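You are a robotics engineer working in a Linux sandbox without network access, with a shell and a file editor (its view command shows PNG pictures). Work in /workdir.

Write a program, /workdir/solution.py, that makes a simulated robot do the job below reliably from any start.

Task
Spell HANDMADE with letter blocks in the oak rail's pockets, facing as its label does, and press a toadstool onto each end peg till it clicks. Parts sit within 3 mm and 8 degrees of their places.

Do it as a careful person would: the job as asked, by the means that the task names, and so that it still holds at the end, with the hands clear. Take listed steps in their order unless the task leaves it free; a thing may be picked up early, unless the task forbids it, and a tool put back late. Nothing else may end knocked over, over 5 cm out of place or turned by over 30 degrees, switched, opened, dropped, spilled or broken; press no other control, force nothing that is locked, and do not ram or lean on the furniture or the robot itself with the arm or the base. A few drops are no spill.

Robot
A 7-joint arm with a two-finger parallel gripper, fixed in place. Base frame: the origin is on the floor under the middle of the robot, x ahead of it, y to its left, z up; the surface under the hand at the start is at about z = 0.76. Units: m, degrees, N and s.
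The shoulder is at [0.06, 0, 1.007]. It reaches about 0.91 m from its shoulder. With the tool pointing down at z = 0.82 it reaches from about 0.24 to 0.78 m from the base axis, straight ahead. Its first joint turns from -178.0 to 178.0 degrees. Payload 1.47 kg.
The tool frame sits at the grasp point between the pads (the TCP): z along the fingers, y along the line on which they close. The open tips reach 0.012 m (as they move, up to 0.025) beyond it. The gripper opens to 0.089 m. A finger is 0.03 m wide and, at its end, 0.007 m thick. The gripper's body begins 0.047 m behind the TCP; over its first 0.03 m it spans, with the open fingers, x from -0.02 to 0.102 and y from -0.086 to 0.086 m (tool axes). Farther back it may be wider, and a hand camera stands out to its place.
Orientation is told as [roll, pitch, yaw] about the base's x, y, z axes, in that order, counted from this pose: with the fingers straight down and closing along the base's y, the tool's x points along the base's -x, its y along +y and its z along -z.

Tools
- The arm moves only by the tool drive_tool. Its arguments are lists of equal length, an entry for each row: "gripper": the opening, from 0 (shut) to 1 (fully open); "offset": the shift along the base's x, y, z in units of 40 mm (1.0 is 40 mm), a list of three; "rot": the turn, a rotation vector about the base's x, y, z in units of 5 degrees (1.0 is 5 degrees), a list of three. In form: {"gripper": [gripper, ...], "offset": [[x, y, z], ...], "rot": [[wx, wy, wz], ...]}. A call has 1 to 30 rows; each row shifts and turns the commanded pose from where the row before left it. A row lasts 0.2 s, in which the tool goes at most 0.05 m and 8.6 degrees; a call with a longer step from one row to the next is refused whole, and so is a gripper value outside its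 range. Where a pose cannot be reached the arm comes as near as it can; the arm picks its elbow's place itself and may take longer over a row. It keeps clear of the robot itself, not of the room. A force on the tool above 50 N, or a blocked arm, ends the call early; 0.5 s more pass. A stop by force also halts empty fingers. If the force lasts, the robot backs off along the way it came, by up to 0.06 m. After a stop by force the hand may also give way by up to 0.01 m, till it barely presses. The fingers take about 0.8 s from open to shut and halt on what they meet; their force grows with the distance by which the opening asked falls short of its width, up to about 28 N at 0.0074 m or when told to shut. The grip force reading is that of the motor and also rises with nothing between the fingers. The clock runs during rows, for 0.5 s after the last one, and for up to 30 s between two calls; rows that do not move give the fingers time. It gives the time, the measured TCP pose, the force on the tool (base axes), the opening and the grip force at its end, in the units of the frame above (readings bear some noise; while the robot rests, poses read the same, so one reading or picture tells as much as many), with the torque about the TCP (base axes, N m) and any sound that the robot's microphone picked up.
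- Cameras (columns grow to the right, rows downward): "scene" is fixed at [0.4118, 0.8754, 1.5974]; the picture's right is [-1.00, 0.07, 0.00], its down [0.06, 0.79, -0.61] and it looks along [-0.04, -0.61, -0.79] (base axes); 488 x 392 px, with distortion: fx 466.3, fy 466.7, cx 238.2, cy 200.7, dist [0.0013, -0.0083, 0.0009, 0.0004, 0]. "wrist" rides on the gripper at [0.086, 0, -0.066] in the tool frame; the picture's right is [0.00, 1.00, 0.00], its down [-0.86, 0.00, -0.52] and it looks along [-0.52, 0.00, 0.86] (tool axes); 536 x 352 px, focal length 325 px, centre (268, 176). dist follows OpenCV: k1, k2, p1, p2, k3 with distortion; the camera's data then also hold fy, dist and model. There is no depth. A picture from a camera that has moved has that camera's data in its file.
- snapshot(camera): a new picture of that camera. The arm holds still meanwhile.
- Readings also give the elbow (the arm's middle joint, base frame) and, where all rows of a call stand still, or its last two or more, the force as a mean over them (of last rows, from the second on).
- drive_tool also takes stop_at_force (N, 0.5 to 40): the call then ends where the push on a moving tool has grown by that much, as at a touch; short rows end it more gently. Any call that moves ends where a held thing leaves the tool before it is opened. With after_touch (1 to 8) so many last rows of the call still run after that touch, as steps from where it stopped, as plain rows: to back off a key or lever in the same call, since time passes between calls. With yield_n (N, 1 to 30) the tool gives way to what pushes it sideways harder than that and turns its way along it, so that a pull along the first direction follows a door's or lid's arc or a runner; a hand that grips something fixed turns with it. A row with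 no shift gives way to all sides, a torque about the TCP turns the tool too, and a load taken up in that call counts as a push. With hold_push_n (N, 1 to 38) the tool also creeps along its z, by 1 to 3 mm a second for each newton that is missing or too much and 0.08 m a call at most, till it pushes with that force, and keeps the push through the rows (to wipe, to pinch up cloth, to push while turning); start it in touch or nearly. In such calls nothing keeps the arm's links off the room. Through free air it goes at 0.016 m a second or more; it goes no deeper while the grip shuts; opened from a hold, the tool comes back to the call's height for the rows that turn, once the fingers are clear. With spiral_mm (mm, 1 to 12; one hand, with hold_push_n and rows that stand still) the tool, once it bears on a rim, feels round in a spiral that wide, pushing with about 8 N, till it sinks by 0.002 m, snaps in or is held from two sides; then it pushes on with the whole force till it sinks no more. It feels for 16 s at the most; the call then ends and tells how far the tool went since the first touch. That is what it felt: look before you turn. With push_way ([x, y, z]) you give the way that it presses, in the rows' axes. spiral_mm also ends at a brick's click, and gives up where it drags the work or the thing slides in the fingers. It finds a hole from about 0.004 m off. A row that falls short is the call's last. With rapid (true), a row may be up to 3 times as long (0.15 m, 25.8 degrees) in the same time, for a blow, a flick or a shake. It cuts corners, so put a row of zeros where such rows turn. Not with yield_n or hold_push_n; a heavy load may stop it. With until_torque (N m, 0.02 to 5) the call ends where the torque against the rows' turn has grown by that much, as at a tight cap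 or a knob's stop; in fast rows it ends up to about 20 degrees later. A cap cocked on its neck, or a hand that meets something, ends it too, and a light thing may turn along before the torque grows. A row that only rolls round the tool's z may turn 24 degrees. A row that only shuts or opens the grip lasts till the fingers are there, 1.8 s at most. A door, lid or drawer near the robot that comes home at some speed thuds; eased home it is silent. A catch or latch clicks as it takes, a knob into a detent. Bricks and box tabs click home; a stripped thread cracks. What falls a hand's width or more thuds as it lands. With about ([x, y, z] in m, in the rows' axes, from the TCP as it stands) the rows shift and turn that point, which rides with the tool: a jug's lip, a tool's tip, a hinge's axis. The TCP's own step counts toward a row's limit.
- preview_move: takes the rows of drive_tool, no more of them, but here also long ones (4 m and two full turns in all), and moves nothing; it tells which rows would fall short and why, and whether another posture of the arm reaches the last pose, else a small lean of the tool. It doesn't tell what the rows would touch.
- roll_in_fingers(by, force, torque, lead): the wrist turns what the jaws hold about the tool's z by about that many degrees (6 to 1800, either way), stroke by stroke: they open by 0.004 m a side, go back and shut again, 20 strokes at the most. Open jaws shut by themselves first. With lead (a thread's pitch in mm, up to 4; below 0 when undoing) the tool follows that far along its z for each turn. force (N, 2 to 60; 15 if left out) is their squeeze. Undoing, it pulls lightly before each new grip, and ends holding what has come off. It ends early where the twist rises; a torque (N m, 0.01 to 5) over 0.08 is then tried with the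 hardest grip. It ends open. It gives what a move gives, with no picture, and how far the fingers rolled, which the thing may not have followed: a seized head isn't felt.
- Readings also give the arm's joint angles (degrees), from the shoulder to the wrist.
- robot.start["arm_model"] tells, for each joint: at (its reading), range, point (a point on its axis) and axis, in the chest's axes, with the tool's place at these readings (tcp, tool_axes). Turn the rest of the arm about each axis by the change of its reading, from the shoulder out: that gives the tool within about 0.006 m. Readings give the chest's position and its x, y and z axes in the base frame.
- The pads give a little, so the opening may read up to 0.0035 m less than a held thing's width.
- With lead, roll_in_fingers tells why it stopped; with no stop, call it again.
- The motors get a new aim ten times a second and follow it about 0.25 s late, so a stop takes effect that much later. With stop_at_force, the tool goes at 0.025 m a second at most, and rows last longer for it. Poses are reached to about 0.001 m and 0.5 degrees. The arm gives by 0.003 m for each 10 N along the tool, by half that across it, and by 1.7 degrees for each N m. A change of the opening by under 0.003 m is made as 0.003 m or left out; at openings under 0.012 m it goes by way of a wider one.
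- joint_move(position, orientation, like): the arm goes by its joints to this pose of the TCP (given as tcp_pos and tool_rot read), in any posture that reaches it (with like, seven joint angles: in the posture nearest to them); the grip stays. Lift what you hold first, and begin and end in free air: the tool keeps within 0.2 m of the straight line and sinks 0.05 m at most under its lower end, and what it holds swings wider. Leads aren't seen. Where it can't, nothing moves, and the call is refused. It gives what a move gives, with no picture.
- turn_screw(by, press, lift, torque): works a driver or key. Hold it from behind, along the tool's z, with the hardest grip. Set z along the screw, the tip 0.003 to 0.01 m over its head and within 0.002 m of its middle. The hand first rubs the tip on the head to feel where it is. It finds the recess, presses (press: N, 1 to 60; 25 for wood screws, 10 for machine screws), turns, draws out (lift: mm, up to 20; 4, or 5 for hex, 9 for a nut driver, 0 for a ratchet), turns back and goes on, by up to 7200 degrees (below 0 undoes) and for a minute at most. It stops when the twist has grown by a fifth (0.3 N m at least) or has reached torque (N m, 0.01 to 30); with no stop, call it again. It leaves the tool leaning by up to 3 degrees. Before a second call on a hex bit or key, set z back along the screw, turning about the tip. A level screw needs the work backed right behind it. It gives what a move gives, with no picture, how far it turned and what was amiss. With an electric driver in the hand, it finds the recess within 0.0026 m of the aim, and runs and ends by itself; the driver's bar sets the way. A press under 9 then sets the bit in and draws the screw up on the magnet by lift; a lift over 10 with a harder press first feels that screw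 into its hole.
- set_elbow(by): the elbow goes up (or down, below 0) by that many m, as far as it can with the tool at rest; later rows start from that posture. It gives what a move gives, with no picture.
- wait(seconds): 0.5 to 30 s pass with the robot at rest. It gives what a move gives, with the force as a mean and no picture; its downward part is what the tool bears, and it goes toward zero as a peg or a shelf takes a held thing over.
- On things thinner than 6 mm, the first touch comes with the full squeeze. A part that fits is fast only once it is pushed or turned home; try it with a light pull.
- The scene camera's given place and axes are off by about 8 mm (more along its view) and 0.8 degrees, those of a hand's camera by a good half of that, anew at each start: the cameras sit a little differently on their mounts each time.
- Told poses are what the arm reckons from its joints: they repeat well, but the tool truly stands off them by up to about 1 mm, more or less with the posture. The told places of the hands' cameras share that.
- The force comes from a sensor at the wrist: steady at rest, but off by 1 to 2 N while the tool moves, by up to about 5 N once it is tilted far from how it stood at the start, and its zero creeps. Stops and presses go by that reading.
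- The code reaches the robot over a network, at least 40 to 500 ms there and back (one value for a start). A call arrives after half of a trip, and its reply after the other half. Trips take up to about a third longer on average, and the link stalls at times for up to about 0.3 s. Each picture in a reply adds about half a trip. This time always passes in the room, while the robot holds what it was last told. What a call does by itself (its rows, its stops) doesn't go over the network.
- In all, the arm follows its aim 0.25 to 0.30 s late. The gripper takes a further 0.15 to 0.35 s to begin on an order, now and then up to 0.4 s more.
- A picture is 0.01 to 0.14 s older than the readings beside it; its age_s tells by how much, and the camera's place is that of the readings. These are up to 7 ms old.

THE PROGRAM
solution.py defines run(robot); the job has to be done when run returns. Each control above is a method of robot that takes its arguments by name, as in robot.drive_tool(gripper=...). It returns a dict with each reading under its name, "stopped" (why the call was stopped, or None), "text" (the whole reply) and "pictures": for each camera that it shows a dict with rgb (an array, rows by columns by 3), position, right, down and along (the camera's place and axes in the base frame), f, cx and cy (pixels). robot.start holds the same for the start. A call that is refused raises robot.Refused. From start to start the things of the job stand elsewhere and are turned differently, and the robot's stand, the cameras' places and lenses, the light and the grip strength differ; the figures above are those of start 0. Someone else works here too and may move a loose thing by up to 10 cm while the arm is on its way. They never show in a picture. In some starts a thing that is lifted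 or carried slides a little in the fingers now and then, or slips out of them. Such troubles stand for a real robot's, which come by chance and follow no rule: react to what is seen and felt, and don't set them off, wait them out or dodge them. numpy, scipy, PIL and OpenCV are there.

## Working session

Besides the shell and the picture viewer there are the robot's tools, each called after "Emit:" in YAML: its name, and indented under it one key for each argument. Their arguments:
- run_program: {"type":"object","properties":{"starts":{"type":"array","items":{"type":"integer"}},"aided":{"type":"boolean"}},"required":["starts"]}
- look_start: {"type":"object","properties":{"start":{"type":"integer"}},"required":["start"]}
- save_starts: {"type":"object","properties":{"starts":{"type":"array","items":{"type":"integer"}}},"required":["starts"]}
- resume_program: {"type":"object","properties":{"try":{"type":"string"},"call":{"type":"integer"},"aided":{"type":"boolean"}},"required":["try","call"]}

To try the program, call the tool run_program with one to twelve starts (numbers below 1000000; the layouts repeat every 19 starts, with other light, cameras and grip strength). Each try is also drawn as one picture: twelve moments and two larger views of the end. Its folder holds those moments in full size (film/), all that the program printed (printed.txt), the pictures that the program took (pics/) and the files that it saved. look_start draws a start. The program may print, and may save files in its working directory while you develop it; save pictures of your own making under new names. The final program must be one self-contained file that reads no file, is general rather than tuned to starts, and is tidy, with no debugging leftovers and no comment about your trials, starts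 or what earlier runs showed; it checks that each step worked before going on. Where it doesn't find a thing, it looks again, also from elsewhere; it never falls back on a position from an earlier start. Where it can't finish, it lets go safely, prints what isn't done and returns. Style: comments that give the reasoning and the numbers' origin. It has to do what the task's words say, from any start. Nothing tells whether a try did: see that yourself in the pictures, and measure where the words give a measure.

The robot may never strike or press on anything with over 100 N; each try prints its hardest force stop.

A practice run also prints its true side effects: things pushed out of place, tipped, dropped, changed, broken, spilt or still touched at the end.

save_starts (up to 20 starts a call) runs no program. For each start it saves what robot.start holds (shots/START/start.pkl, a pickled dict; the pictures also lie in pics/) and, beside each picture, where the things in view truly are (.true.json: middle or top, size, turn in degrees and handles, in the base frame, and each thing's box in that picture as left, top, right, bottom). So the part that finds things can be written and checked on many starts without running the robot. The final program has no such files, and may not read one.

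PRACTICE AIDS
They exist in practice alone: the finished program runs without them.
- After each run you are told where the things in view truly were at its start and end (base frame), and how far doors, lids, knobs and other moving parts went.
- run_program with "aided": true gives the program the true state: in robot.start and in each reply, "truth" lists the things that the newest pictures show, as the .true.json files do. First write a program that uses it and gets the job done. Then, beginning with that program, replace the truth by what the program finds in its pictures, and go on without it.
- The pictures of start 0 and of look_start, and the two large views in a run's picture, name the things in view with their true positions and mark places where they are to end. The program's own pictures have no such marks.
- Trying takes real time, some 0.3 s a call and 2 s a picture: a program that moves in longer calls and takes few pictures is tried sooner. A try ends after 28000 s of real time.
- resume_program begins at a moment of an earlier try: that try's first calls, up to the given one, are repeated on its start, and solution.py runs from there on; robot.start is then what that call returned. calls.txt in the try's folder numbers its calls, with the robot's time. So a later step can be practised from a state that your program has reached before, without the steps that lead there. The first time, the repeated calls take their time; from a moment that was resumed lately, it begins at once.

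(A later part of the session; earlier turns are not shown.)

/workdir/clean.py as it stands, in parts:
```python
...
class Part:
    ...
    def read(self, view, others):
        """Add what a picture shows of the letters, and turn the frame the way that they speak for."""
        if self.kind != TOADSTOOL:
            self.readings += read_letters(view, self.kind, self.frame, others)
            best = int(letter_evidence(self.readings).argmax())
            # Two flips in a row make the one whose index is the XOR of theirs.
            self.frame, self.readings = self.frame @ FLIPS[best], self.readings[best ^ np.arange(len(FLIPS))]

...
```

View /workdir/runs/047_start1035/film.png

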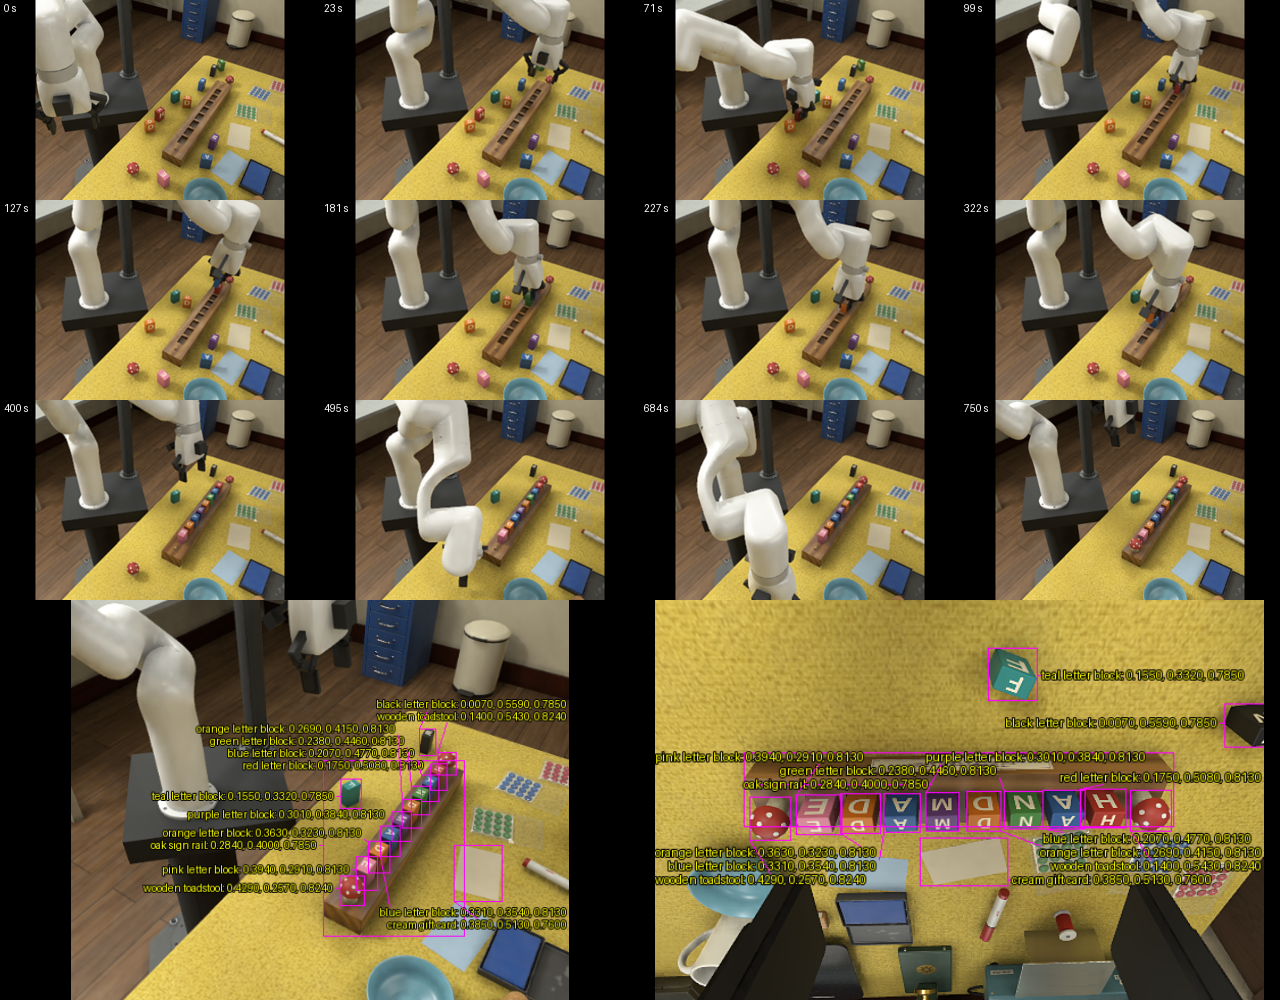

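View /workdir/runs/047_start1030/film.png

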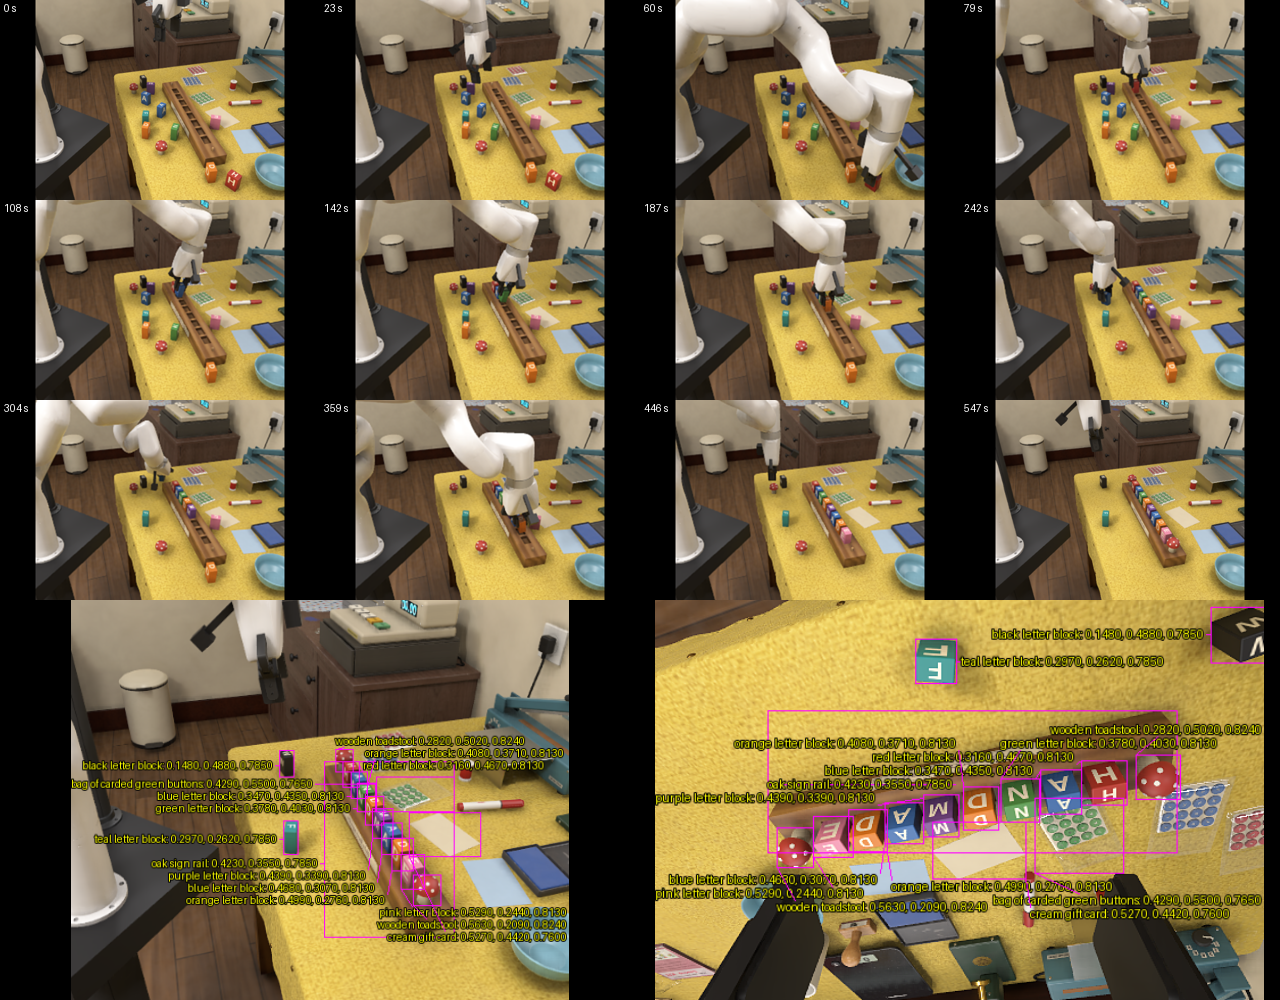

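Emit:
run_program:
  starts: [1036,1037,1038,1039,1040,1041,1042,1043,1044,1045,1046,1047]

```text
start 1036: the program ran to its end; ended at 482 s after 225 calls; force stops 0; side effects: none; picture: runs/048_start1036/film.png
truly, at the start (base frame, m): oak sign rail middle [0.4, 0.375, 0.785], turned -44.0 degrees; red letter block middle [0.574, 0.08, 0.785], turned 6.0 degrees; blue letter block middle [0.273, 0.374, 0.785], turned -168.0 degrees; green letter block middle [0.405, 0.186, 0.785], turned -104.0 degrees; orange letter block middle [0.328, 0.235, 0.785], turned 33.0 degrees; purple letter block middle [0.163, 0.583, 0.785], turned -148.0 degrees; blue letter block middle [0.529, 0.35, 0.785], turned -34.0 degrees; orange letter block middle [0.122, 0.429, 0.785], turned -132.0 degrees; pink letter block middle [0.622, 0.188, 0.785], turned 57.0 degrees; wooden toadstool middle [0.202, 0.353, 0.783], turned 149.0 degrees; wooden toadstool middle [0.517, 0.135, 0.783], turned -132.0 degrees; teal letter block middle [0.262, 0.297, 0.785], turned -65.0 degrees; black letter block middle [0.113, 0.523, 0.785], turned -39.0 degrees; bag of carded green buttons middle [0.394, 0.585, 0.765], turned -31.0 degrees
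truly, at the end (base frame, m): oak sign rail middle [0.401, 0.376, 0.785], turned -44.0 degrees; red letter block middle [0.291, 0.484, 0.813], turned -44.0 degrees; blue letter block middle [0.322, 0.453, 0.813], turned -44.0 degrees; green letter block middle [0.354, 0.422, 0.813], turned -43.0 degrees; orange letter block middle [0.385, 0.392, 0.813], turned -44.0 degrees; purple letter block middle [0.417, 0.36, 0.813], turned -44.0 degrees; blue letter block middle [0.448, 0.33, 0.813], turned -43.0 degrees; orange letter block middle [0.48, 0.299, 0.813], turned -44.0 degrees; pink letter block middle [0.511, 0.269, 0.813], turned -44.0 degrees; wooden toadstool middle [0.256, 0.518, 0.824], turned -135.0 degrees; wooden toadstool middle [0.546, 0.234, 0.824], turned 103.0 degrees; teal letter block middle [0.262, 0.297, 0.785], turned -65.0 degrees; black letter block middle [0.113, 0.523, 0.785], turned -39.0 degrees; cream gift card middle [0.491, 0.477, 0.76], turned -31.0 degrees; bag of carded green buttons middle [0.394, 0.585, 0.765], turned -31.0 degrees
HANDMADE is spelt and both toadstools have clicked home.

start 1037: the program ran to its end; ended at 611 s after 268 calls; force stops 0; side effects: none; picture: runs/048_start1037/film.png
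truly, at the start (base frame, m): oak sign rail middle [0.463, 0.449, 0.785], turned -45.0 degrees; red letter block middle [0.71, 0.257, 0.785], turned 114.0 degrees; blue letter block middle [0.17, 0.525, 0.785], turned -31.0 degrees; green letter block middle [0.368, 0.444, 0.785], turned 80.0 degrees; orange letter block middle [0.521, 0.251, 0.785], turned 20.0 degrees; purple letter block middle [0.257, 0.549, 0.785], turned 73.0 degrees; blue letter block middle [0.259, 0.464, 0.785], turned 72.0 degrees; orange letter block middle [0.293, 0.419, 0.785], turned -63.0 degrees; pink letter block middle [0.403, 0.302, 0.785], turned -170.0 degrees; wooden toadstool middle [0.263, 0.713, 0.783], turned -148.0 degrees; wooden toadstool middle [0.453, 0.342, 0.783], turned 38.0 degrees; teal letter block middle [0.332, 0.368, 0.785], turned -65.0 degrees
truly, at the end (base frame, m): oak sign rail middle [0.463, 0.449, 0.785], turned -45.0 degrees; red letter block middle [0.354, 0.558, 0.813], turned -45.0 degrees; blue letter block middle [0.51, 0.403, 0.813], turned -45.0 degrees; green letter block middle [0.417, 0.495, 0.813], turned -45.0 degrees; orange letter block middle [0.541, 0.372, 0.813], turned -45.0 degrees; purple letter block middle [0.479, 0.433, 0.813], turned -44.0 degrees; blue letter block middle [0.384, 0.527, 0.813], turned -44.0 degrees; orange letter block middle [0.448, 0.465, 0.813], turned -45.0 degrees; pink letter block middle [0.572, 0.34, 0.813], turned -44.0 degrees; wooden toadstool middle [0.319, 0.592, 0.824], turned -93.0 degrees; wooden toadstool middle [0.607, 0.306, 0.824], turned 113.0 degrees; teal letter block middle [0.332, 0.368, 0.785], turned -65.0 degrees; black letter block middle [0.184, 0.594, 0.785], turned -39.0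 degrees; cream gift card middle [0.562, 0.548, 0.76], turned -31.0 degrees; bag of carded green buttons middle [0.464, 0.656, 0.765], turned -31.0 degrees
N: it slipped out of the fingers
D: it slipped out of the fingers
HANDMADE is spelt and both toadstools have clicked home.

start 1038: the program ran to its end; ended at 504 s after 242 calls; force stops 0; side effects: none; picture: runs/048_start1038/film.png
truly, at the start (base frame, m): oak sign rail middle [0.384, 0.397, 0.785], turned -47.0 degrees; red letter block middle [0.207, 0.415, 0.785], turned -130.0 degrees; blue letter block middle [0.128, 0.691, 0.785], turned -138.0 degrees; green letter block middle [0.315, 0.238, 0.785], turned 2.0 degrees; orange letter block middle [0.332, 0.321, 0.785], turned -29.0 degrees; purple letter block middle [0.118, 0.581, 0.785], turned 120.0 degrees; blue letter block middle [0.411, 0.256, 0.785], turned -1.0 degrees; orange letter block middle [0.136, 0.497, 0.785], turned 119.0 degrees; pink letter block middle [0.621, 0.134, 0.785], turned -8.0 degrees; wooden toadstool middle [0.045, 0.512, 0.783], turned -178.0 degrees; wooden toadstool middle [0.496, 0.048, 0.783], turned 19.0 degrees; teal letter block middle [0.226, 0.332, 0.785], turned -65.0 degrees; black letter block middle [0.078, 0.559, 0.785], turned -39.0 degrees; bag of carded green buttons middle [0.359, 0.62, 0.765], turned -31.0 degrees; bag of carded blue buttons middle [0.269, 0.728, 0.765], turned -50.0 degrees
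truly, at the end (base frame, m): oak sign rail middle [0.386, 0.396, 0.785], turned -47.0 degrees; red letter block middle [0.28, 0.509, 0.813], turned -47.0 degrees; blue letter block middle [0.432, 0.348, 0.813], turned -47.0 degrees; green letter block middle [0.341, 0.444, 0.813], turned -47.0 degrees; orange letter block middle [0.371, 0.412, 0.813], turned -47.0 degrees; purple letter block middle [0.402, 0.38, 0.813], turned -47.0 degrees; blue letter block middle [0.311, 0.476, 0.813], turned -47.0 degrees; orange letter block middle [0.462, 0.316, 0.813], turned -47.0 degrees; pink letter block middle [0.492, 0.284, 0.813], turned -47.0 degrees; wooden toadstool middle [0.246, 0.544, 0.824], turned 115.0 degrees; wooden toadstool middle [0.525, 0.249, 0.824], turned 113.0 degrees; teal letter block middle [0.226, 0.332, 0.785], turned -65.0 degrees; cream gift card middle [0.456, 0.513, 0.76], turned -31.0 degrees; black letter block middle [0.078, 0.559, 0.785], turned -39.0 degrees; bag of carded green buttons middle [0.359, 0.62, 0.765], turned -31.0 degrees
HANDMADE is spelt and both toadstools have clicked home.

start 1039: the program ran to its end; ended at 556 s after 226 calls; force stops 0; side effects: none; picture: runs/048_start1039/film.png
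truly, at the start (base frame, m): oak sign rail middle [0.401, 0.491, 0.785], turned -45.0 degrees; red letter block middle [0.555, 0.465, 0.785], turned 88.0 degrees; blue letter block middle [0.224, 0.512, 0.785], turned 63.0 degrees; green letter block middle [0.41, 0.377, 0.785], turned -142.0 degrees; orange letter block middle [0.579, 0.204, 0.785], turned -158.0 degrees; purple letter block middle [0.24, 0.74, 0.785], turned -64.0 degrees; blue letter block middle [0.469, 0.325, 0.785], turned -55.0 degrees; orange letter block middle [0.286, 0.481, 0.785], turned -23.0 degrees; pink letter block middle [0.414, 0.284, 0.785], turned -102.0 degrees; wooden toadstool middle [0.115, 0.574, 0.783], turned 127.0 degrees; wooden toadstool middle [0.651, 0.278, 0.783], turned -151.0 degrees; teal letter block middle [0.297, 0.403, 0.785], turned -65.0 degrees; black letter block middle [0.148, 0.629, 0.785], turned -39.0 degrees
truly, at the end (base frame, m): oak sign rail middle [0.401, 0.489, 0.785], turned -44.0 degrees; red letter block middle [0.291, 0.597, 0.813], turned -45.0 degrees; blue letter block middle [0.322, 0.566, 0.813], turned -44.0 degrees; green letter block middle [0.353, 0.536, 0.813], turned -45.0 degrees; orange letter block middle [0.479, 0.413, 0.813], turned -45.0 degrees; purple letter block middle [0.417, 0.474, 0.813], turned -45.0 degrees; blue letter block middle [0.448, 0.442, 0.813], turned -44.0 degrees; orange letter block middle [0.385, 0.505, 0.813], turned -44.0 degrees; pink letter block middle [0.511, 0.381, 0.813], turned -44.0 degrees; wooden toadstool middle [0.256, 0.632, 0.824], turned 63.0 degrees; wooden toadstool middle [0.545, 0.347, 0.824], turned 44.0 degrees; teal letter block middle [0.297, 0.403, 0.785], turned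 -65.0 degrees; black letter block middle [0.148, 0.629, 0.785], turned -39.0 degrees; bag of carded green buttons middle [0.429, 0.691, 0.765], turned -31.0 degrees; cream gift card middle [0.527, 0.584, 0.76], turned -31.0 degrees
HANDMADE is spelt and both toadstools have clicked home.

start 1040: the program ran to its end; ended at 471 s after 227 calls; force stops 0; side effects: none; picture: runs/048_start1040/film.png
truly, at the start (base frame, m): oak sign rail middle [0.476, 0.352, 0.785], turned -45.0 degrees; red letter block middle [0.732, 0.168, 0.785], turned 133.0 degrees; blue letter block middle [0.135, 0.554, 0.785], turned 70.0 degrees; green letter block middle [0.467, 0.266, 0.785], turned 145.0 degrees; orange letter block middle [0.67, 0.281, 0.785], turned -81.0 degrees; purple letter block middle [0.13, 0.487, 0.785], turned 139.0 degrees; blue letter block middle [0.509, 0.201, 0.785], turned -96.0 degrees; orange letter block middle [0.227, 0.459, 0.785], turned 128.0 degrees; pink letter block middle [0.516, 0.111, 0.785], turned -16.0 degrees; wooden toadstool middle [0.197, 0.624, 0.783], turned 0.0 degrees; wooden toadstool middle [0.72, 0.084, 0.783], turned -33.0 degrees; teal letter block middle [0.332, 0.297, 0.785], turned -65.0 degrees; black letter block middle [0.184, 0.523, 0.785], turned -39.0 degrees; bag of carded green buttons middle [0.464, 0.585, 0.765], turned -31.0 degrees; cream gift card middle [0.562, 0.478, 0.76], turned -31.0 degrees
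truly, at the end (base frame, m): oak sign rail middle [0.476, 0.352, 0.785], turned -45.0 degrees; red letter block middle [0.368, 0.461, 0.813], turned -45.0 degrees; blue letter block middle [0.523, 0.305, 0.813], turned -45.0 degrees; green letter block middle [0.429, 0.399, 0.813], turned -45.0 degrees; orange letter block middle [0.461, 0.368, 0.813], turned -44.0 degrees; purple letter block middle [0.492, 0.336, 0.813], turned -44.0 degrees; blue letter block middle [0.398, 0.43, 0.813], turned -44.0 degrees; orange letter block middle [0.554, 0.274, 0.813], turned -44.0 degrees; pink letter block middle [0.586, 0.243, 0.813], turned -45.0 degrees; wooden toadstool middle [0.332, 0.495, 0.824], turned -165.0 degrees; wooden toadstool middle [0.62, 0.209, 0.824], turned -98.0 degrees; teal letter block middle [0.332, 0.297, 0.785], turned -65.0 degrees; cream gift card middle [0.562, 0.478, 0.76], turned -31.0 degrees
HANDMADE is spelt and both toadstools have clicked home.

start 1041: the program ran to its end; ended at 460 s after 227 calls; force stops 0; side effects: none; picture: runs/048_start1041/film.png
truly, at the start (base frame, m): oak sign rail middle [0.431, 0.532, 0.785], turned -45.0 degrees; red letter block middle [0.184, 0.588, 0.785], turned -148.0 degrees; blue letter block middle [0.421, 0.431, 0.785], turned 73.0 degrees; green letter block middle [0.452, 0.35, 0.785], turned -176.0 degrees; orange letter block middle [0.652, 0.412, 0.785], turned -119.0 degrees; purple letter block middle [0.113, 0.656, 0.785], turned 126.0 degrees; blue letter block middle [0.254, 0.567, 0.785], turned 142.0 degrees; orange letter block middle [0.516, 0.555, 0.785], turned -133.0 degrees; pink letter block middle [0.469, 0.264, 0.785], turned -138.0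 degrees; wooden toadstool middle [0.232, 0.783, 0.783], turned -72.0 degrees; wooden toadstool middle [0.647, 0.323, 0.783], turned -67.0 degrees; teal letter block middle [0.332, 0.439, 0.785], turned -65.0 degrees
truly, at the end (base frame, m): oak sign rail middle [0.43, 0.53, 0.785], turned -45.0 degrees; red letter block middle [0.321, 0.638, 0.813], turned -45.0 degrees; blue letter block middle [0.476, 0.482, 0.813], turned -45.0 degrees; green letter block middle [0.383, 0.576, 0.813], turned -45.0 degrees; orange letter block middle [0.508, 0.452, 0.813], turned -45.0 degrees; purple letter block middle [0.445, 0.514, 0.813], turned -45.0 degrees; blue letter block middle [0.352, 0.607, 0.813], turned -45.0 degrees; orange letter block middle [0.414, 0.545, 0.813], turned -45.0 degrees; pink letter block middle [0.538, 0.421, 0.813], turned -45.0 degrees; wooden toadstool middle [0.286, 0.673, 0.824], turned -37.0 degrees; wooden toadstool middle [0.573, 0.386, 0.824], turned -92.0 degrees; teal letter block middle [0.332, 0.439, 0.785], turned -65.0 degrees; black letter block middle [0.184, 0.665, 0.785], turned -39.0 degrees; bag of carded green buttons middle [0.464, 0.726, 0.765], turned -31.0 degrees; cream gift card middle [0.562, 0.619, 0.76], turned -31.0 degrees
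HANDMADE is spelt and both toadstools have clicked home.

start 1042: the program ran to its end; ended at 529 s after 250 calls; force stops 0; side effects: none; picture: runs/048_start1042/film.png
truly, at the start (base frame, m): oak sign rail middle [0.475, 0.281, 0.785], turned -44.0 degrees; red letter block middle [0.605, -0.06, 0.785], turned -85.0 degrees; blue letter block middle [0.211, 0.501, 0.785], turned 0.0 degrees; green letter block middle [0.588, 0.287, 0.785], turned 174.0 degrees; orange letter block middle [0.719, -0.018, 0.785], turned 163.0 degrees; purple letter block middle [0.263, 0.468, 0.785], turned 66.0 degrees; blue letter block middle [0.268, 0.261, 0.785], turned -36.0 degrees; orange letter block middle [0.23, 0.413, 0.785], turned -96.0 degrees; pink letter block middle [0.464, 0.128, 0.785], turned -48.0 degrees; wooden toadstool middle [0.128, 0.417, 0.783], turned -173.0 degrees; wooden toadstool middle [0.545, 0.064, 0.783], turned -40.0 degrees; teal letter block middle [0.332, 0.226, 0.785], turned -65.0 degrees; black letter block middle [0.184, 0.453, 0.785], turned -39.0 degrees; cream gift card middle [0.562, 0.407, 0.76], turned -31.0 degrees
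truly, at the end (base frame, m): oak sign rail middle [0.475, 0.281, 0.785], turned -44.0 degrees; red letter block middle [0.365, 0.388, 0.813], turned -44.0 degrees; blue letter block middle [0.522, 0.235, 0.813], turned -44.0 degrees; green letter block middle [0.428, 0.327, 0.813], turned -44.0 degrees; orange letter block middle [0.554, 0.204, 0.813], turned -43.0 degrees; purple letter block middle [0.491, 0.265, 0.813], turned -44.0 degrees; blue letter block middle [0.396, 0.357, 0.813], turned -44.0 degrees; orange letter block middle [0.459, 0.296, 0.813], turned -44.0 degrees; pink letter block middle [0.586, 0.173, 0.813], turned -44.0 degrees; wooden toadstool middle [0.329, 0.422, 0.824], turned -58.0 degrees; wooden toadstool middle [0.62, 0.139, 0.824], turned -63.0 degrees; teal letter block middle [0.332, 0.226, 0.785], turned -65.0 degrees; cream gift card middle [0.562, 0.407, 0.76], turned -31.0 degrees
D: the rail isn't where it was
HANDMADE is spelt and both toadstools have clicked home.

start 1043: the program ran to its end; ended at 427 s after 225 calls; force stops 0; side effects: none; picture: runs/048_start1043/film.png
truly, at the start (base frame, m): oak sign rail middle [0.335, 0.411, 0.785], turned -42.0 degrees; red letter block middle [0.382, 0.212, 0.785], turned -169.0 degrees; blue letter block middle [0.109, 0.482, 0.785], turned 143.0 degrees; green letter block middle [0.113, 0.581, 0.785], turned -81.0 degrees; orange letter block middle [0.636, 0.2, 0.785], turned 137.0 degrees; purple letter block middle [0.394, 0.465, 0.785], turned -43.0 degrees; blue letter block middle [0.271, 0.309, 0.785], turned -7.0 degrees; orange letter block middle [0.17, 0.458, 0.785], turned 56.0 degrees; pink letter block middle [0.471,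 0.403, 0.785], turned -108.0 degrees; wooden toadstool middle [-0.025, 0.616, 0.783], turned -46.0 degrees; wooden toadstool middle [0.519, 0.121, 0.783], turned 72.0 degrees; weighing bowl middle [0.64, 0.329, 0.783], turned -45.0 degrees; blue gift card middle [0.537, 0.46, 0.76], turned -54.0 degrees; teal letter block middle [0.191, 0.368, 0.785], turned -65.0 degrees; cream gift card middle [0.421, 0.548, 0.76], turned -31.0 degrees; rubber stamp middle [0.689, 0.456, 0.799], turned -45.0 degrees
truly, at the end (base frame, m): oak sign rail middle [0.335, 0.41, 0.785], turned -41.0 degrees; red letter block middle [0.219, 0.512, 0.813], turned -41.0 degrees; blue letter block middle [0.252, 0.482, 0.813], turned -41.0 degrees; green letter block middle [0.284, 0.453, 0.813], turned -41.0 degrees; orange letter block middle [0.417, 0.336, 0.813], turned -41.0 degrees; purple letter block middle [0.352, 0.395, 0.813], turned -41.0 degrees; blue letter block middle [0.384, 0.366, 0.813], turned -41.0 degrees; orange letter block middle [0.318, 0.424, 0.813], turned -41.0 degrees; pink letter block middle [0.451, 0.308, 0.813], turned -41.0 degrees; wooden toadstool middle [0.182, 0.544, 0.824], turned -26.0 degrees; wooden toadstool middle [0.487, 0.276, 0.824], turned -9.0 degrees; teal letter block middle [0.191, 0.368, 0.785], turned -65.0 degrees; cream gift card middle [0.421, 0.548, 0.76], turned -31.0 degrees; black letter block middle [0.042, 0.594, 0.785], turned -39.0 degrees
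HANDMADE is spelt and both toadstools have clicked home.

start 1044: the program ran to its end; ended at 480 s after 225 calls; force stops 0; side effects: none; picture: runs/048_start1044/film.png
truly, at the start (base frame, m): oak sign rail middle [0.494, 0.348, 0.785], turned -45.0 degrees; red letter block middle [0.716, 0.184, 0.785], turned -99.0 degrees; blue letter block middle [0.262, 0.524, 0.785], turned -146.0 degrees; green letter block middle [0.524, 0.426, 0.785], turned 9.0 degrees; orange letter block middle [0.681, 0.266, 0.785], turned 39.0 degrees; purple letter block middle [0.204, 0.555, 0.785], turned 65.0 degrees; blue letter block middle [0.395, 0.335, 0.785], turned 70.0 degrees; orange letter block middle [0.324, 0.305, 0.785], turned 175.0 degrees; pink letter block middle [0.668, 0.0, 0.785], turned -148.0 degrees; wooden toadstool middle [0.265, 0.369, 0.783], turned -83.0 degrees; wooden toadstool middle [0.506, 0.157, 0.783], turned 22.0 degrees; teal letter block middle [0.368, 0.262, 0.785], turned -65.0 degrees
truly, at the end (base frame, m): oak sign rail middle [0.494, 0.347, 0.785], turned -45.0 degrees; red letter block middle [0.385, 0.456, 0.813], turned -45.0 degrees; blue letter block middle [0.541, 0.3, 0.813], turned -45.0 degrees; green letter block middle [0.447, 0.393, 0.813], turned -45.0 degrees; orange letter block middle [0.572, 0.269, 0.813], turned -46.0 degrees; purple letter block middle [0.509, 0.332, 0.813], turned -46.0 degrees; blue letter block middle [0.416, 0.425, 0.813], turned -46.0 degrees; orange letter block middle [0.479, 0.363, 0.813], turned -45.0 degrees; pink letter block middle [0.603, 0.239, 0.813], turned -44.0 degrees; wooden toadstool middle [0.351, 0.491, 0.824], turned 72.0 degrees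; wooden toadstool middle [0.637, 0.204, 0.824], turned -44.0 degrees; teal letter block middle [0.368, 0.262, 0.785], turned -65.0 degrees; cream gift card middle [0.597, 0.442, 0.76], turned -31.0 degrees; bag of carded green buttons middle [0.5, 0.55, 0.765], turned -31.0 degrees
HANDMADE is spelt and both toadstools have clicked home.

start 1045: the program ran to its end; ended at 436 s after 236 calls; force stops 0; side effects: none; picture: runs/048_start1045/film.png
truly, at the start (base frame, m): oak sign rail middle [0.551, 0.368, 0.785], turned -47.0 degrees; red letter block middle [0.736, 0.315, 0.785], turned -21.0 degrees; blue letter block middle [0.255, 0.438, 0.785], turned -85.0 degrees; green letter block middle [0.425, 0.37, 0.785], turned 87.0 degrees; orange letter block middle [0.62, 0.19, 0.785], turned 12.0 degrees; purple letter block middle [0.353, 0.416, 0.785], turned 47.0 degrees; blue letter block middle [0.644, 0.134, 0.785], turned -9.0 degrees; orange letter block middle [0.466, 0.276, 0.785], turned -148.0 degrees; pink letter block middle [0.67, 0.372, 0.785], turned 8.0 degrees; wooden toadstool middle [0.248, 0.615, 0.783], turned -46.0 degrees; wooden toadstool middle [0.767, 0.122, 0.783], turned 44.0 degrees; black letter block middle [0.254, 0.523, 0.785], turned -39.0 degrees; teal letter block middle [0.403, 0.297, 0.785], turned -65.0 degrees
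truly, at the end (base frame, m): oak sign rail middle [0.55, 0.367, 0.785], turned -47.0 degrees; red letter block middle [0.446, 0.479, 0.813], turned -47.0 degrees; blue letter block middle [0.475, 0.447, 0.813], turned -46.0 degrees; green letter block middle [0.506, 0.415, 0.813], turned -47.0 degrees; orange letter block middle [0.626, 0.286, 0.813], turned -46.0 degrees; purple letter block middle [0.566, 0.35, 0.813], turned -47.0 degrees; blue letter block middle [0.596, 0.319, 0.813], turned -45.0 degrees; orange letter block middle [0.535, 0.383, 0.813], turned -47.0 degrees; pink letter block middle [0.656, 0.254, 0.813], turned -47.0 degrees; wooden toadstool middle [0.411, 0.515, 0.824], turned -53.0 degrees; wooden toadstool middle [0.69, 0.219, 0.824], turned -24.0 degrees; teal letter block middle [0.403, 0.297, 0.785], turned -65.0 degrees; cream gift card middle [0.633, 0.478, 0.76], turned -31.0 degrees; blue gift card middle [0.75, 0.39, 0.76], turned -53.0 degrees
HANDMADE is spelt and both toadstools have clicked home.

start 1046: the program ran to its end; ended at 631 s after 320 calls; force stops 0; side effects: none; picture: runs/048_start1046/film.png
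truly, at the start (base frame, m): oak sign rail middle [0.318, 0.365, 0.785], turned -47.0 degrees; red letter block middle [0.598, 0.118, 0.785], turned -140.0 degrees; blue letter block middle [0.008, 0.472, 0.785], turned -176.0 degrees; green letter block middle [0.5, 0.317, 0.785], turned 114.0 degrees; orange letter block middle [0.587, 0.037, 0.785], turned 143.0 degrees; purple letter block middle [0.036, 0.533, 0.785], turned 57.0 degrees; blue letter block middle [0.385, 0.19, 0.785], turned -144.0 degrees; orange letter block middle [0.091, 0.383, 0.785], turned -172.0 degrees; pink letter block middle [0.407, 0.127, 0.785], turned 149.0 degrees; wooden toadstool middle [0.138, 0.567, 0.783], turned 62.0 degrees; wooden toadstool middle [0.531, 0.157, 0.783], turned -52.0 degrees
truly, at the end (base frame, m): oak sign rail middle [0.318, 0.363, 0.785], turned -47.0 degrees; red letter block middle [0.214, 0.476, 0.813], turned -47.0 degrees; blue letter block middle [0.244, 0.444, 0.813], turned -47.0 degrees; green letter block middle [0.274, 0.411, 0.813], turned -47.0 degrees; orange letter block middle [0.394, 0.283, 0.813], turned -47.0 degrees; purple letter block middle [0.333, 0.347, 0.813], turned -47.0 degrees; blue letter block middle [0.363, 0.315, 0.813], turned -47.0 degrees; orange letter block middle [0.304, 0.379, 0.813], turned -47.0 degrees; pink letter block middle [0.424, 0.25, 0.813], turned -47.0 degrees; wooden toadstool middle [0.18, 0.512, 0.824], turned 58.0 degrees; wooden toadstool middle [0.457, 0.215, 0.824], turned 100.0 degrees; teal letter block middle [0.226, 0.262, 0.785], turned -65.0 degrees; black letter block middle [0.078, 0.488, 0.785], turned -39.0 degrees; bag of carded green buttons middle [0.358, 0.55, 0.765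], turned -31.0 degrees; cream gift card middle [0.456, 0.442, 0.76], turned -31.0 degrees
toadstool: things aren't as they were last seen
toadstool: it doesn't stand as it should
toadstool: it slipped out of the fingers
HANDMADE is spelt and both toadstools have clicked home.

start 1047: the program ran to its end; ended at 570 s after 267 calls; force stops 0; side effects: none; picture: runs/048_start1047/film.png
truly, at the start (base frame, m): oak sign rail middle [0.322, 0.378, 0.785], turned -45.0 degrees; red letter block middle [0.453, 0.103, 0.785], turned -93.0 degrees; blue letter block middle [0.106, 0.544, 0.785], turned -87.0 degrees; green letter block middle [0.292, 0.295, 0.785], turned -163.0 degrees; orange letter block middle [0.57, 0.143, 0.785], turned 151.0 degrees; purple letter block middle [0.442, 0.354, 0.785], turned -137.0 degrees; blue letter block middle [0.339, 0.255, 0.785], turned 177.0 degrees; orange letter block middle [0.128, 0.396, 0.785], turned -105.0 degrees; pink letter block middle [0.271, 0.203, 0.785], turned 149.0 degrees; wooden toadstool middle [0.068, 0.617, 0.783], turned -92.0 degrees; wooden toadstool middle [0.366, 0.191, 0.783], turned -121.0 degrees; teal letter block middle [0.191, 0.297, 0.785], turned -65.0 degrees; blue gift card middle [0.537, 0.389, 0.76], turned -54.0 degrees; weighing bowl middle [0.64, 0.258, 0.783], turned -45.0 degrees; cream gift card middle [0.421, 0.477, 0.76], turned -31.0 degrees; ink pad middle [0.62, 0.472, 0.768], turned -45.0 degrees
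truly, at the end (base frame, m): oak sign rail middle [0.322, 0.379, 0.785], turned -45.0 degrees; red letter block middle [0.214, 0.487, 0.813], turned -45.0 degrees; blue letter block middle [0.245, 0.457, 0.813], turned -45.0 degrees; green letter block middle [0.275, 0.425, 0.813], turned -45.0 degrees; orange letter block middle [0.401, 0.301, 0.813], turned -45.0 degrees; purple letter block middle [0.338, 0.363, 0.813], turned -46.0 degrees; blue letter block middle [0.369, 0.332, 0.813], turned -44.0 degrees; orange letter block middle [0.307, 0.394, 0.813], turned -45.0 degrees; pink letter block middle [0.431, 0.269, 0.813], turned -45.0 degrees; wooden toadstool middle [0.179, 0.522, 0.824], turned 44.0 degrees; wooden toadstool middle [0.466, 0.235, 0.824], turned -167.0 degrees; teal letter block middle [0.191, 0.297, 0.785], turned -65.0 degrees; black letter block middle [0.042, 0.523, 0.785], turned -39.0 degrees; cream gift card middle [0.421, 0.477, 0.76], turned -31.0 degrees; bag of carded green buttons middle [0.323, 0.585, 0.765], turned -31.0 degrees
A: it slipped out of the fingers
D: it slipped out of the fingers
E: it slipped out of the fingers
HANDMADE is spelt and both toadstools have clicked home.
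```

```bash
cd /workdir && ls runs/047_start1035/pics | grep png | tail -50 | tr '\n' ' '; echo; awk '$2>440 && $2<700' runs/047_start1035/calls.txt | grep snapshot | tr '\n' ';'
```

```text
188_wrist.png 192_wrist.png 194_wrist.png 202_wrist.png 205_wrist.png 209_wrist.png 211_wrist.png 213_wrist.png 216_wrist.png 219_wrist.png 222_wrist.png 234_wrist.png 236_wrist.png 241_wrist.png 244_wrist.png 246_wrist.png 249_wrist.png 255_wrist.png 260_wrist.png 263_wrist.png 265_wrist.png 269_wrist.png 275_wrist.png 278_wrist.png 281_wrist.png 284_wrist.png 288_wrist.png 293_wrist.png 296_wrist.png 301_wrist.png 303_wrist.png 306_wrist.png 312_wrist.png 317_wrist.png 320_wrist.png 322_wrist.png 326_wrist.png 331_wrist.png 334_wrist.png 338_wrist.png 340_wrist.png 344_wrist.png 347_wrist.png 350_wrist.png 353_wrist.png 355_wrist.png 367_wrist.png 369_wrist.png 372_wrist.png 374_wrist.png 
195 446.3 s snapshot;197 452.2 s snapshot;202 462.6 s snapshot;204 468.0 s snapshot;206 470.9 s snapshot;209 480.3 s snapshot;215 490.0 s snapshot;219 498.2 s snapshot;222 506.2 s snapshot;224 513.5 s snapshot;228 520.4 s snapshot;233 531.0 s snapshot;236 537.9 s snapshot;239 545.3 s snapshot;241 552.4 s snapshot;245 559.3 s snapshot;250 571.7 s snapshot;253 578.6 s snapshot;257 585.6 s snapshot;259 588.3 s snapshot;262 597.6 s snapshot;268 609.4 s snapshot;272 617.8 s snapshot;275 625.1 s snapshot;277 632.4 s snapshot;281 639.0 s snapshot;285 648.3 s snapshot;288 655.1 s snapshot;292 666.8 s snapshot;294 673.9 s snapshot;298 680.6 s snapshot;300 684.6 s snapshot;303 691.7 s snapshot;
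```

```bash
cd /workdir && python3 - <<'EOF'
import re
src=open('chk47.py').read()
new='''D={
1036:"401 376 -44;291 484 -44;322 453 -44;354 422 -43;385 392 -44;417 360 -44;448 330 -43;480 299 -44;511 269 -44;256 518;546 234",
1037:"463 449 -45;354 558 -45;510 403 -45;417 495 -45;541 372 -45;479 433 -44;384 527 -44;448 465 -45;572 340 -44;319 592;607 306",
1038:"386 396 -47;280 509 -47;432 348 -47;341 444 -47;371 412 -47;402 380 -47;311 476 -47;462 316 -47;492 284 -47;246 544;525 249",
1039:"401 489 -44;291 597 -45;322 566 -44;353 536 -45;479 413 -45;417 474 -45;448 442 -44;385 505 -44;511 381 -44;256 632;545 347",
1040:"476 352 -45;368 461 -45;523 305 -45;429 399 -45;461 368 -44;492 336 -44;398 430 -44;554 274 -44;586 243 -45;332 495;620 209",
1041:"430 530 -45;321 638 -45;476 482 -45;383 576 -45;508 452 -45;445 514 -45;352 607 -45;414 545 -45;538 421 -45;286 673;573 386",
1042:"475 281 -44;365 388 -44;522 235 -44;428 327 -44;554 204 -43;491 265 -44;396 357 -44;459 296 -44;586 173 -44;329 422;620 139",
1043:"335 410 -41;219 512 -41;252 482 -41;284 453 -41;417 336 -41;352 395 -41;384 366 -41;318 424 -41;451 308 -41;182 544;487 276",
1044:"494 347 -45;385 456 -45;541 300 -45;447 393 -45;572 269 -46;509 332 -46;416 425 -46;479 363 -45;603 239 -44;351 491;637 204",
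1045:"550 367 -47;446 479 -47;475 447 -46;506 415 -47;626 286 -46;566 350 -47;596 319 -45;535 383 -47;656 254 -47;411 515;690 219",
1046:"318 363 -47;214 476 -47;244 444 -47;274 411 -47;394 283 -47;333 347 -47;363 315 -47;304 379 -47;424 250 -47;180 512;457 215",
1047:"322 379 -45;214 487 -45;245 457 -45;275 425 -45;401 301 -45;338 363 -46;369 332 -44;307 394 -45;431 269 -45;179 522;466 235"}
'''
exec(re.sub(r'D=\{.*?\}\n',new,src,flags=re.S))
from PIL import Image
import glob,os
def sheet(files,out,cols):
    ims=[Image.open(f).convert('RGB').resize((402,264)) for f in files]
    S=Image.new('RGB',(402*cols,264*((len(ims)+cols-1)//cols)))
    for k,i in enumerate(ims): S.paste(i,(402*(k%cols),264*(k//cols)))
    S.save(out)
f=sorted(glob.glob('runs/047_start1035/pics/*_wrist.png'))
sheet([x for x in f if 236<=int(os.path.basename(x)[:3])<=296][:16],'v/g1035.png',4)
EOF
```

```text
1036 HANDMADE worst mm 1.4 worst deg 1.0
1037 HANDMADE worst mm 1.2 worst deg 1.0
1038 HANDMADE worst mm 1.6 worst deg 0.0
1039 HANDMADE worst mm 2.3 worst deg 1.0
1040 HANDMADE worst mm 1.1 worst deg 1.0
1041 HANDMADE worst mm 1.5 worst deg 0.0
1042 HANDMADE worst mm 1.4 worst deg 1.0
1043 HANDMADE worst mm 2.1 worst deg 0.0
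1044 HANDMADE worst mm 0.9 worst deg 1.0
1045 HANDMADE worst mm 1.6 worst deg 2.0
1046 HANDMADE worst mm 1.2 worst deg 0.0
1047 HANDMADE worst mm 1.3 worst deg 1.0
```

View /workdir/runs/048_start1046/film.png

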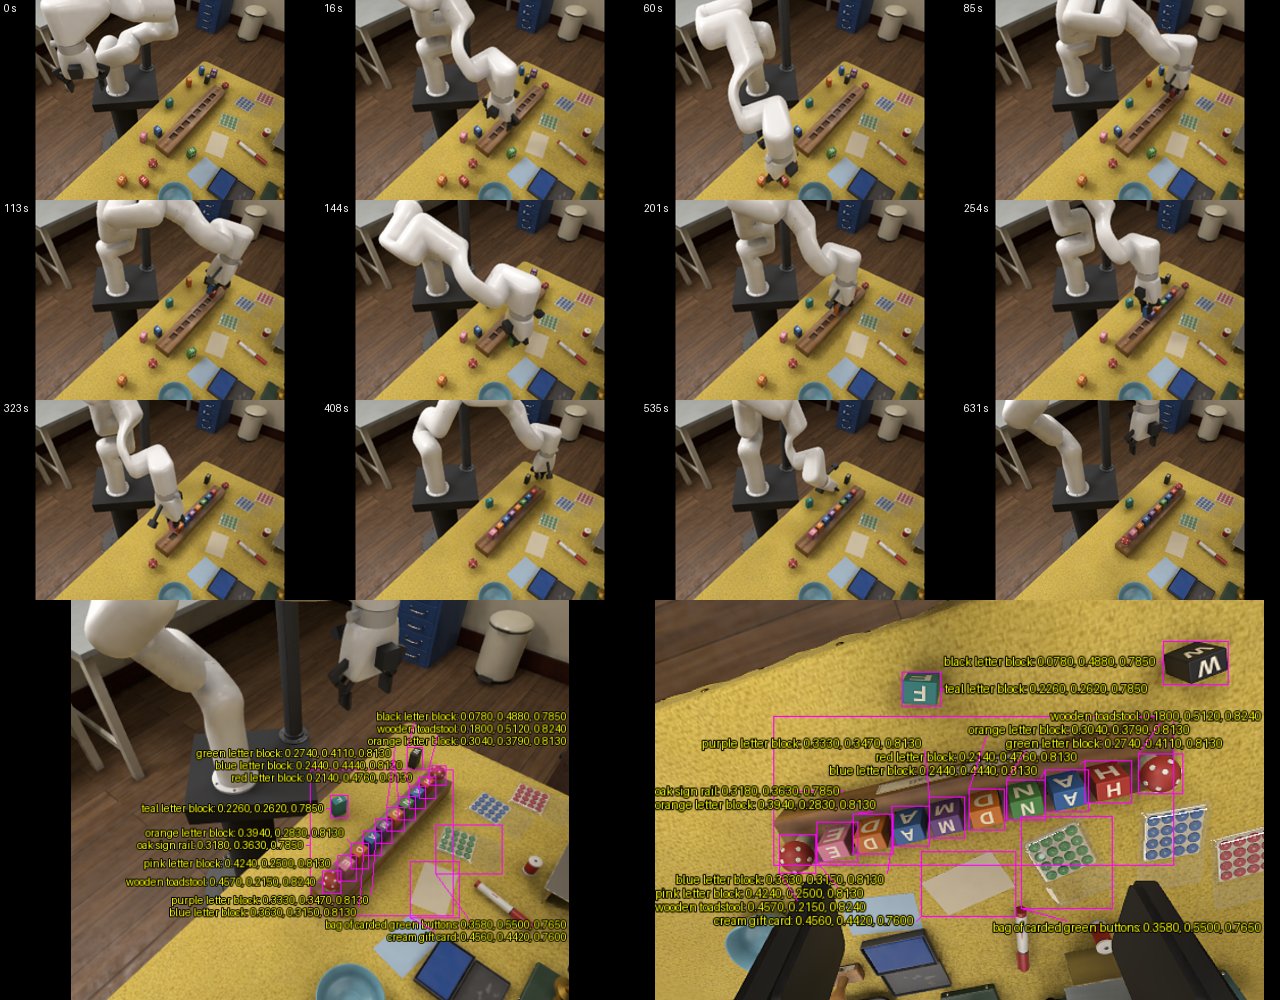

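```bash
cd /workdir && python3 - <<'EOF'
from PIL import Image, ImageDraw
import glob,os
def sheet(files,out,cols):
    S=Image.new('RGB',(322*cols,211*((len(files)+cols-1)//cols)))
    for k,f in enumerate(files):
        i=Image.open(f).convert('RGB').resize((322,211)); ImageDraw.Draw(i).text((3,3),os.path.basename(f)[:3],fill='cyan')
        S.paste(i,(322*(k%cols),211*(k//cols)))
    S.save(out)
f=sorted(glob.glob('runs/047_start1035/pics/*_wrist.png'))
sheet([x for x in f if 234<=int(os.path.basename(x)[:3])][:20],'v/g1035.png',5)
f=sorted(glob.glob('runs/048_start1046/pics/*_wrist.png'))
sheet([x for x in f if 205<=int(os.path.basename(x)[:3])][:25],'v/g1046.png',5)
EOF
cmp solution.py final_047.py && cmp solution.py runs/048_start1047/solution.py && echo same
```

```text
same
```

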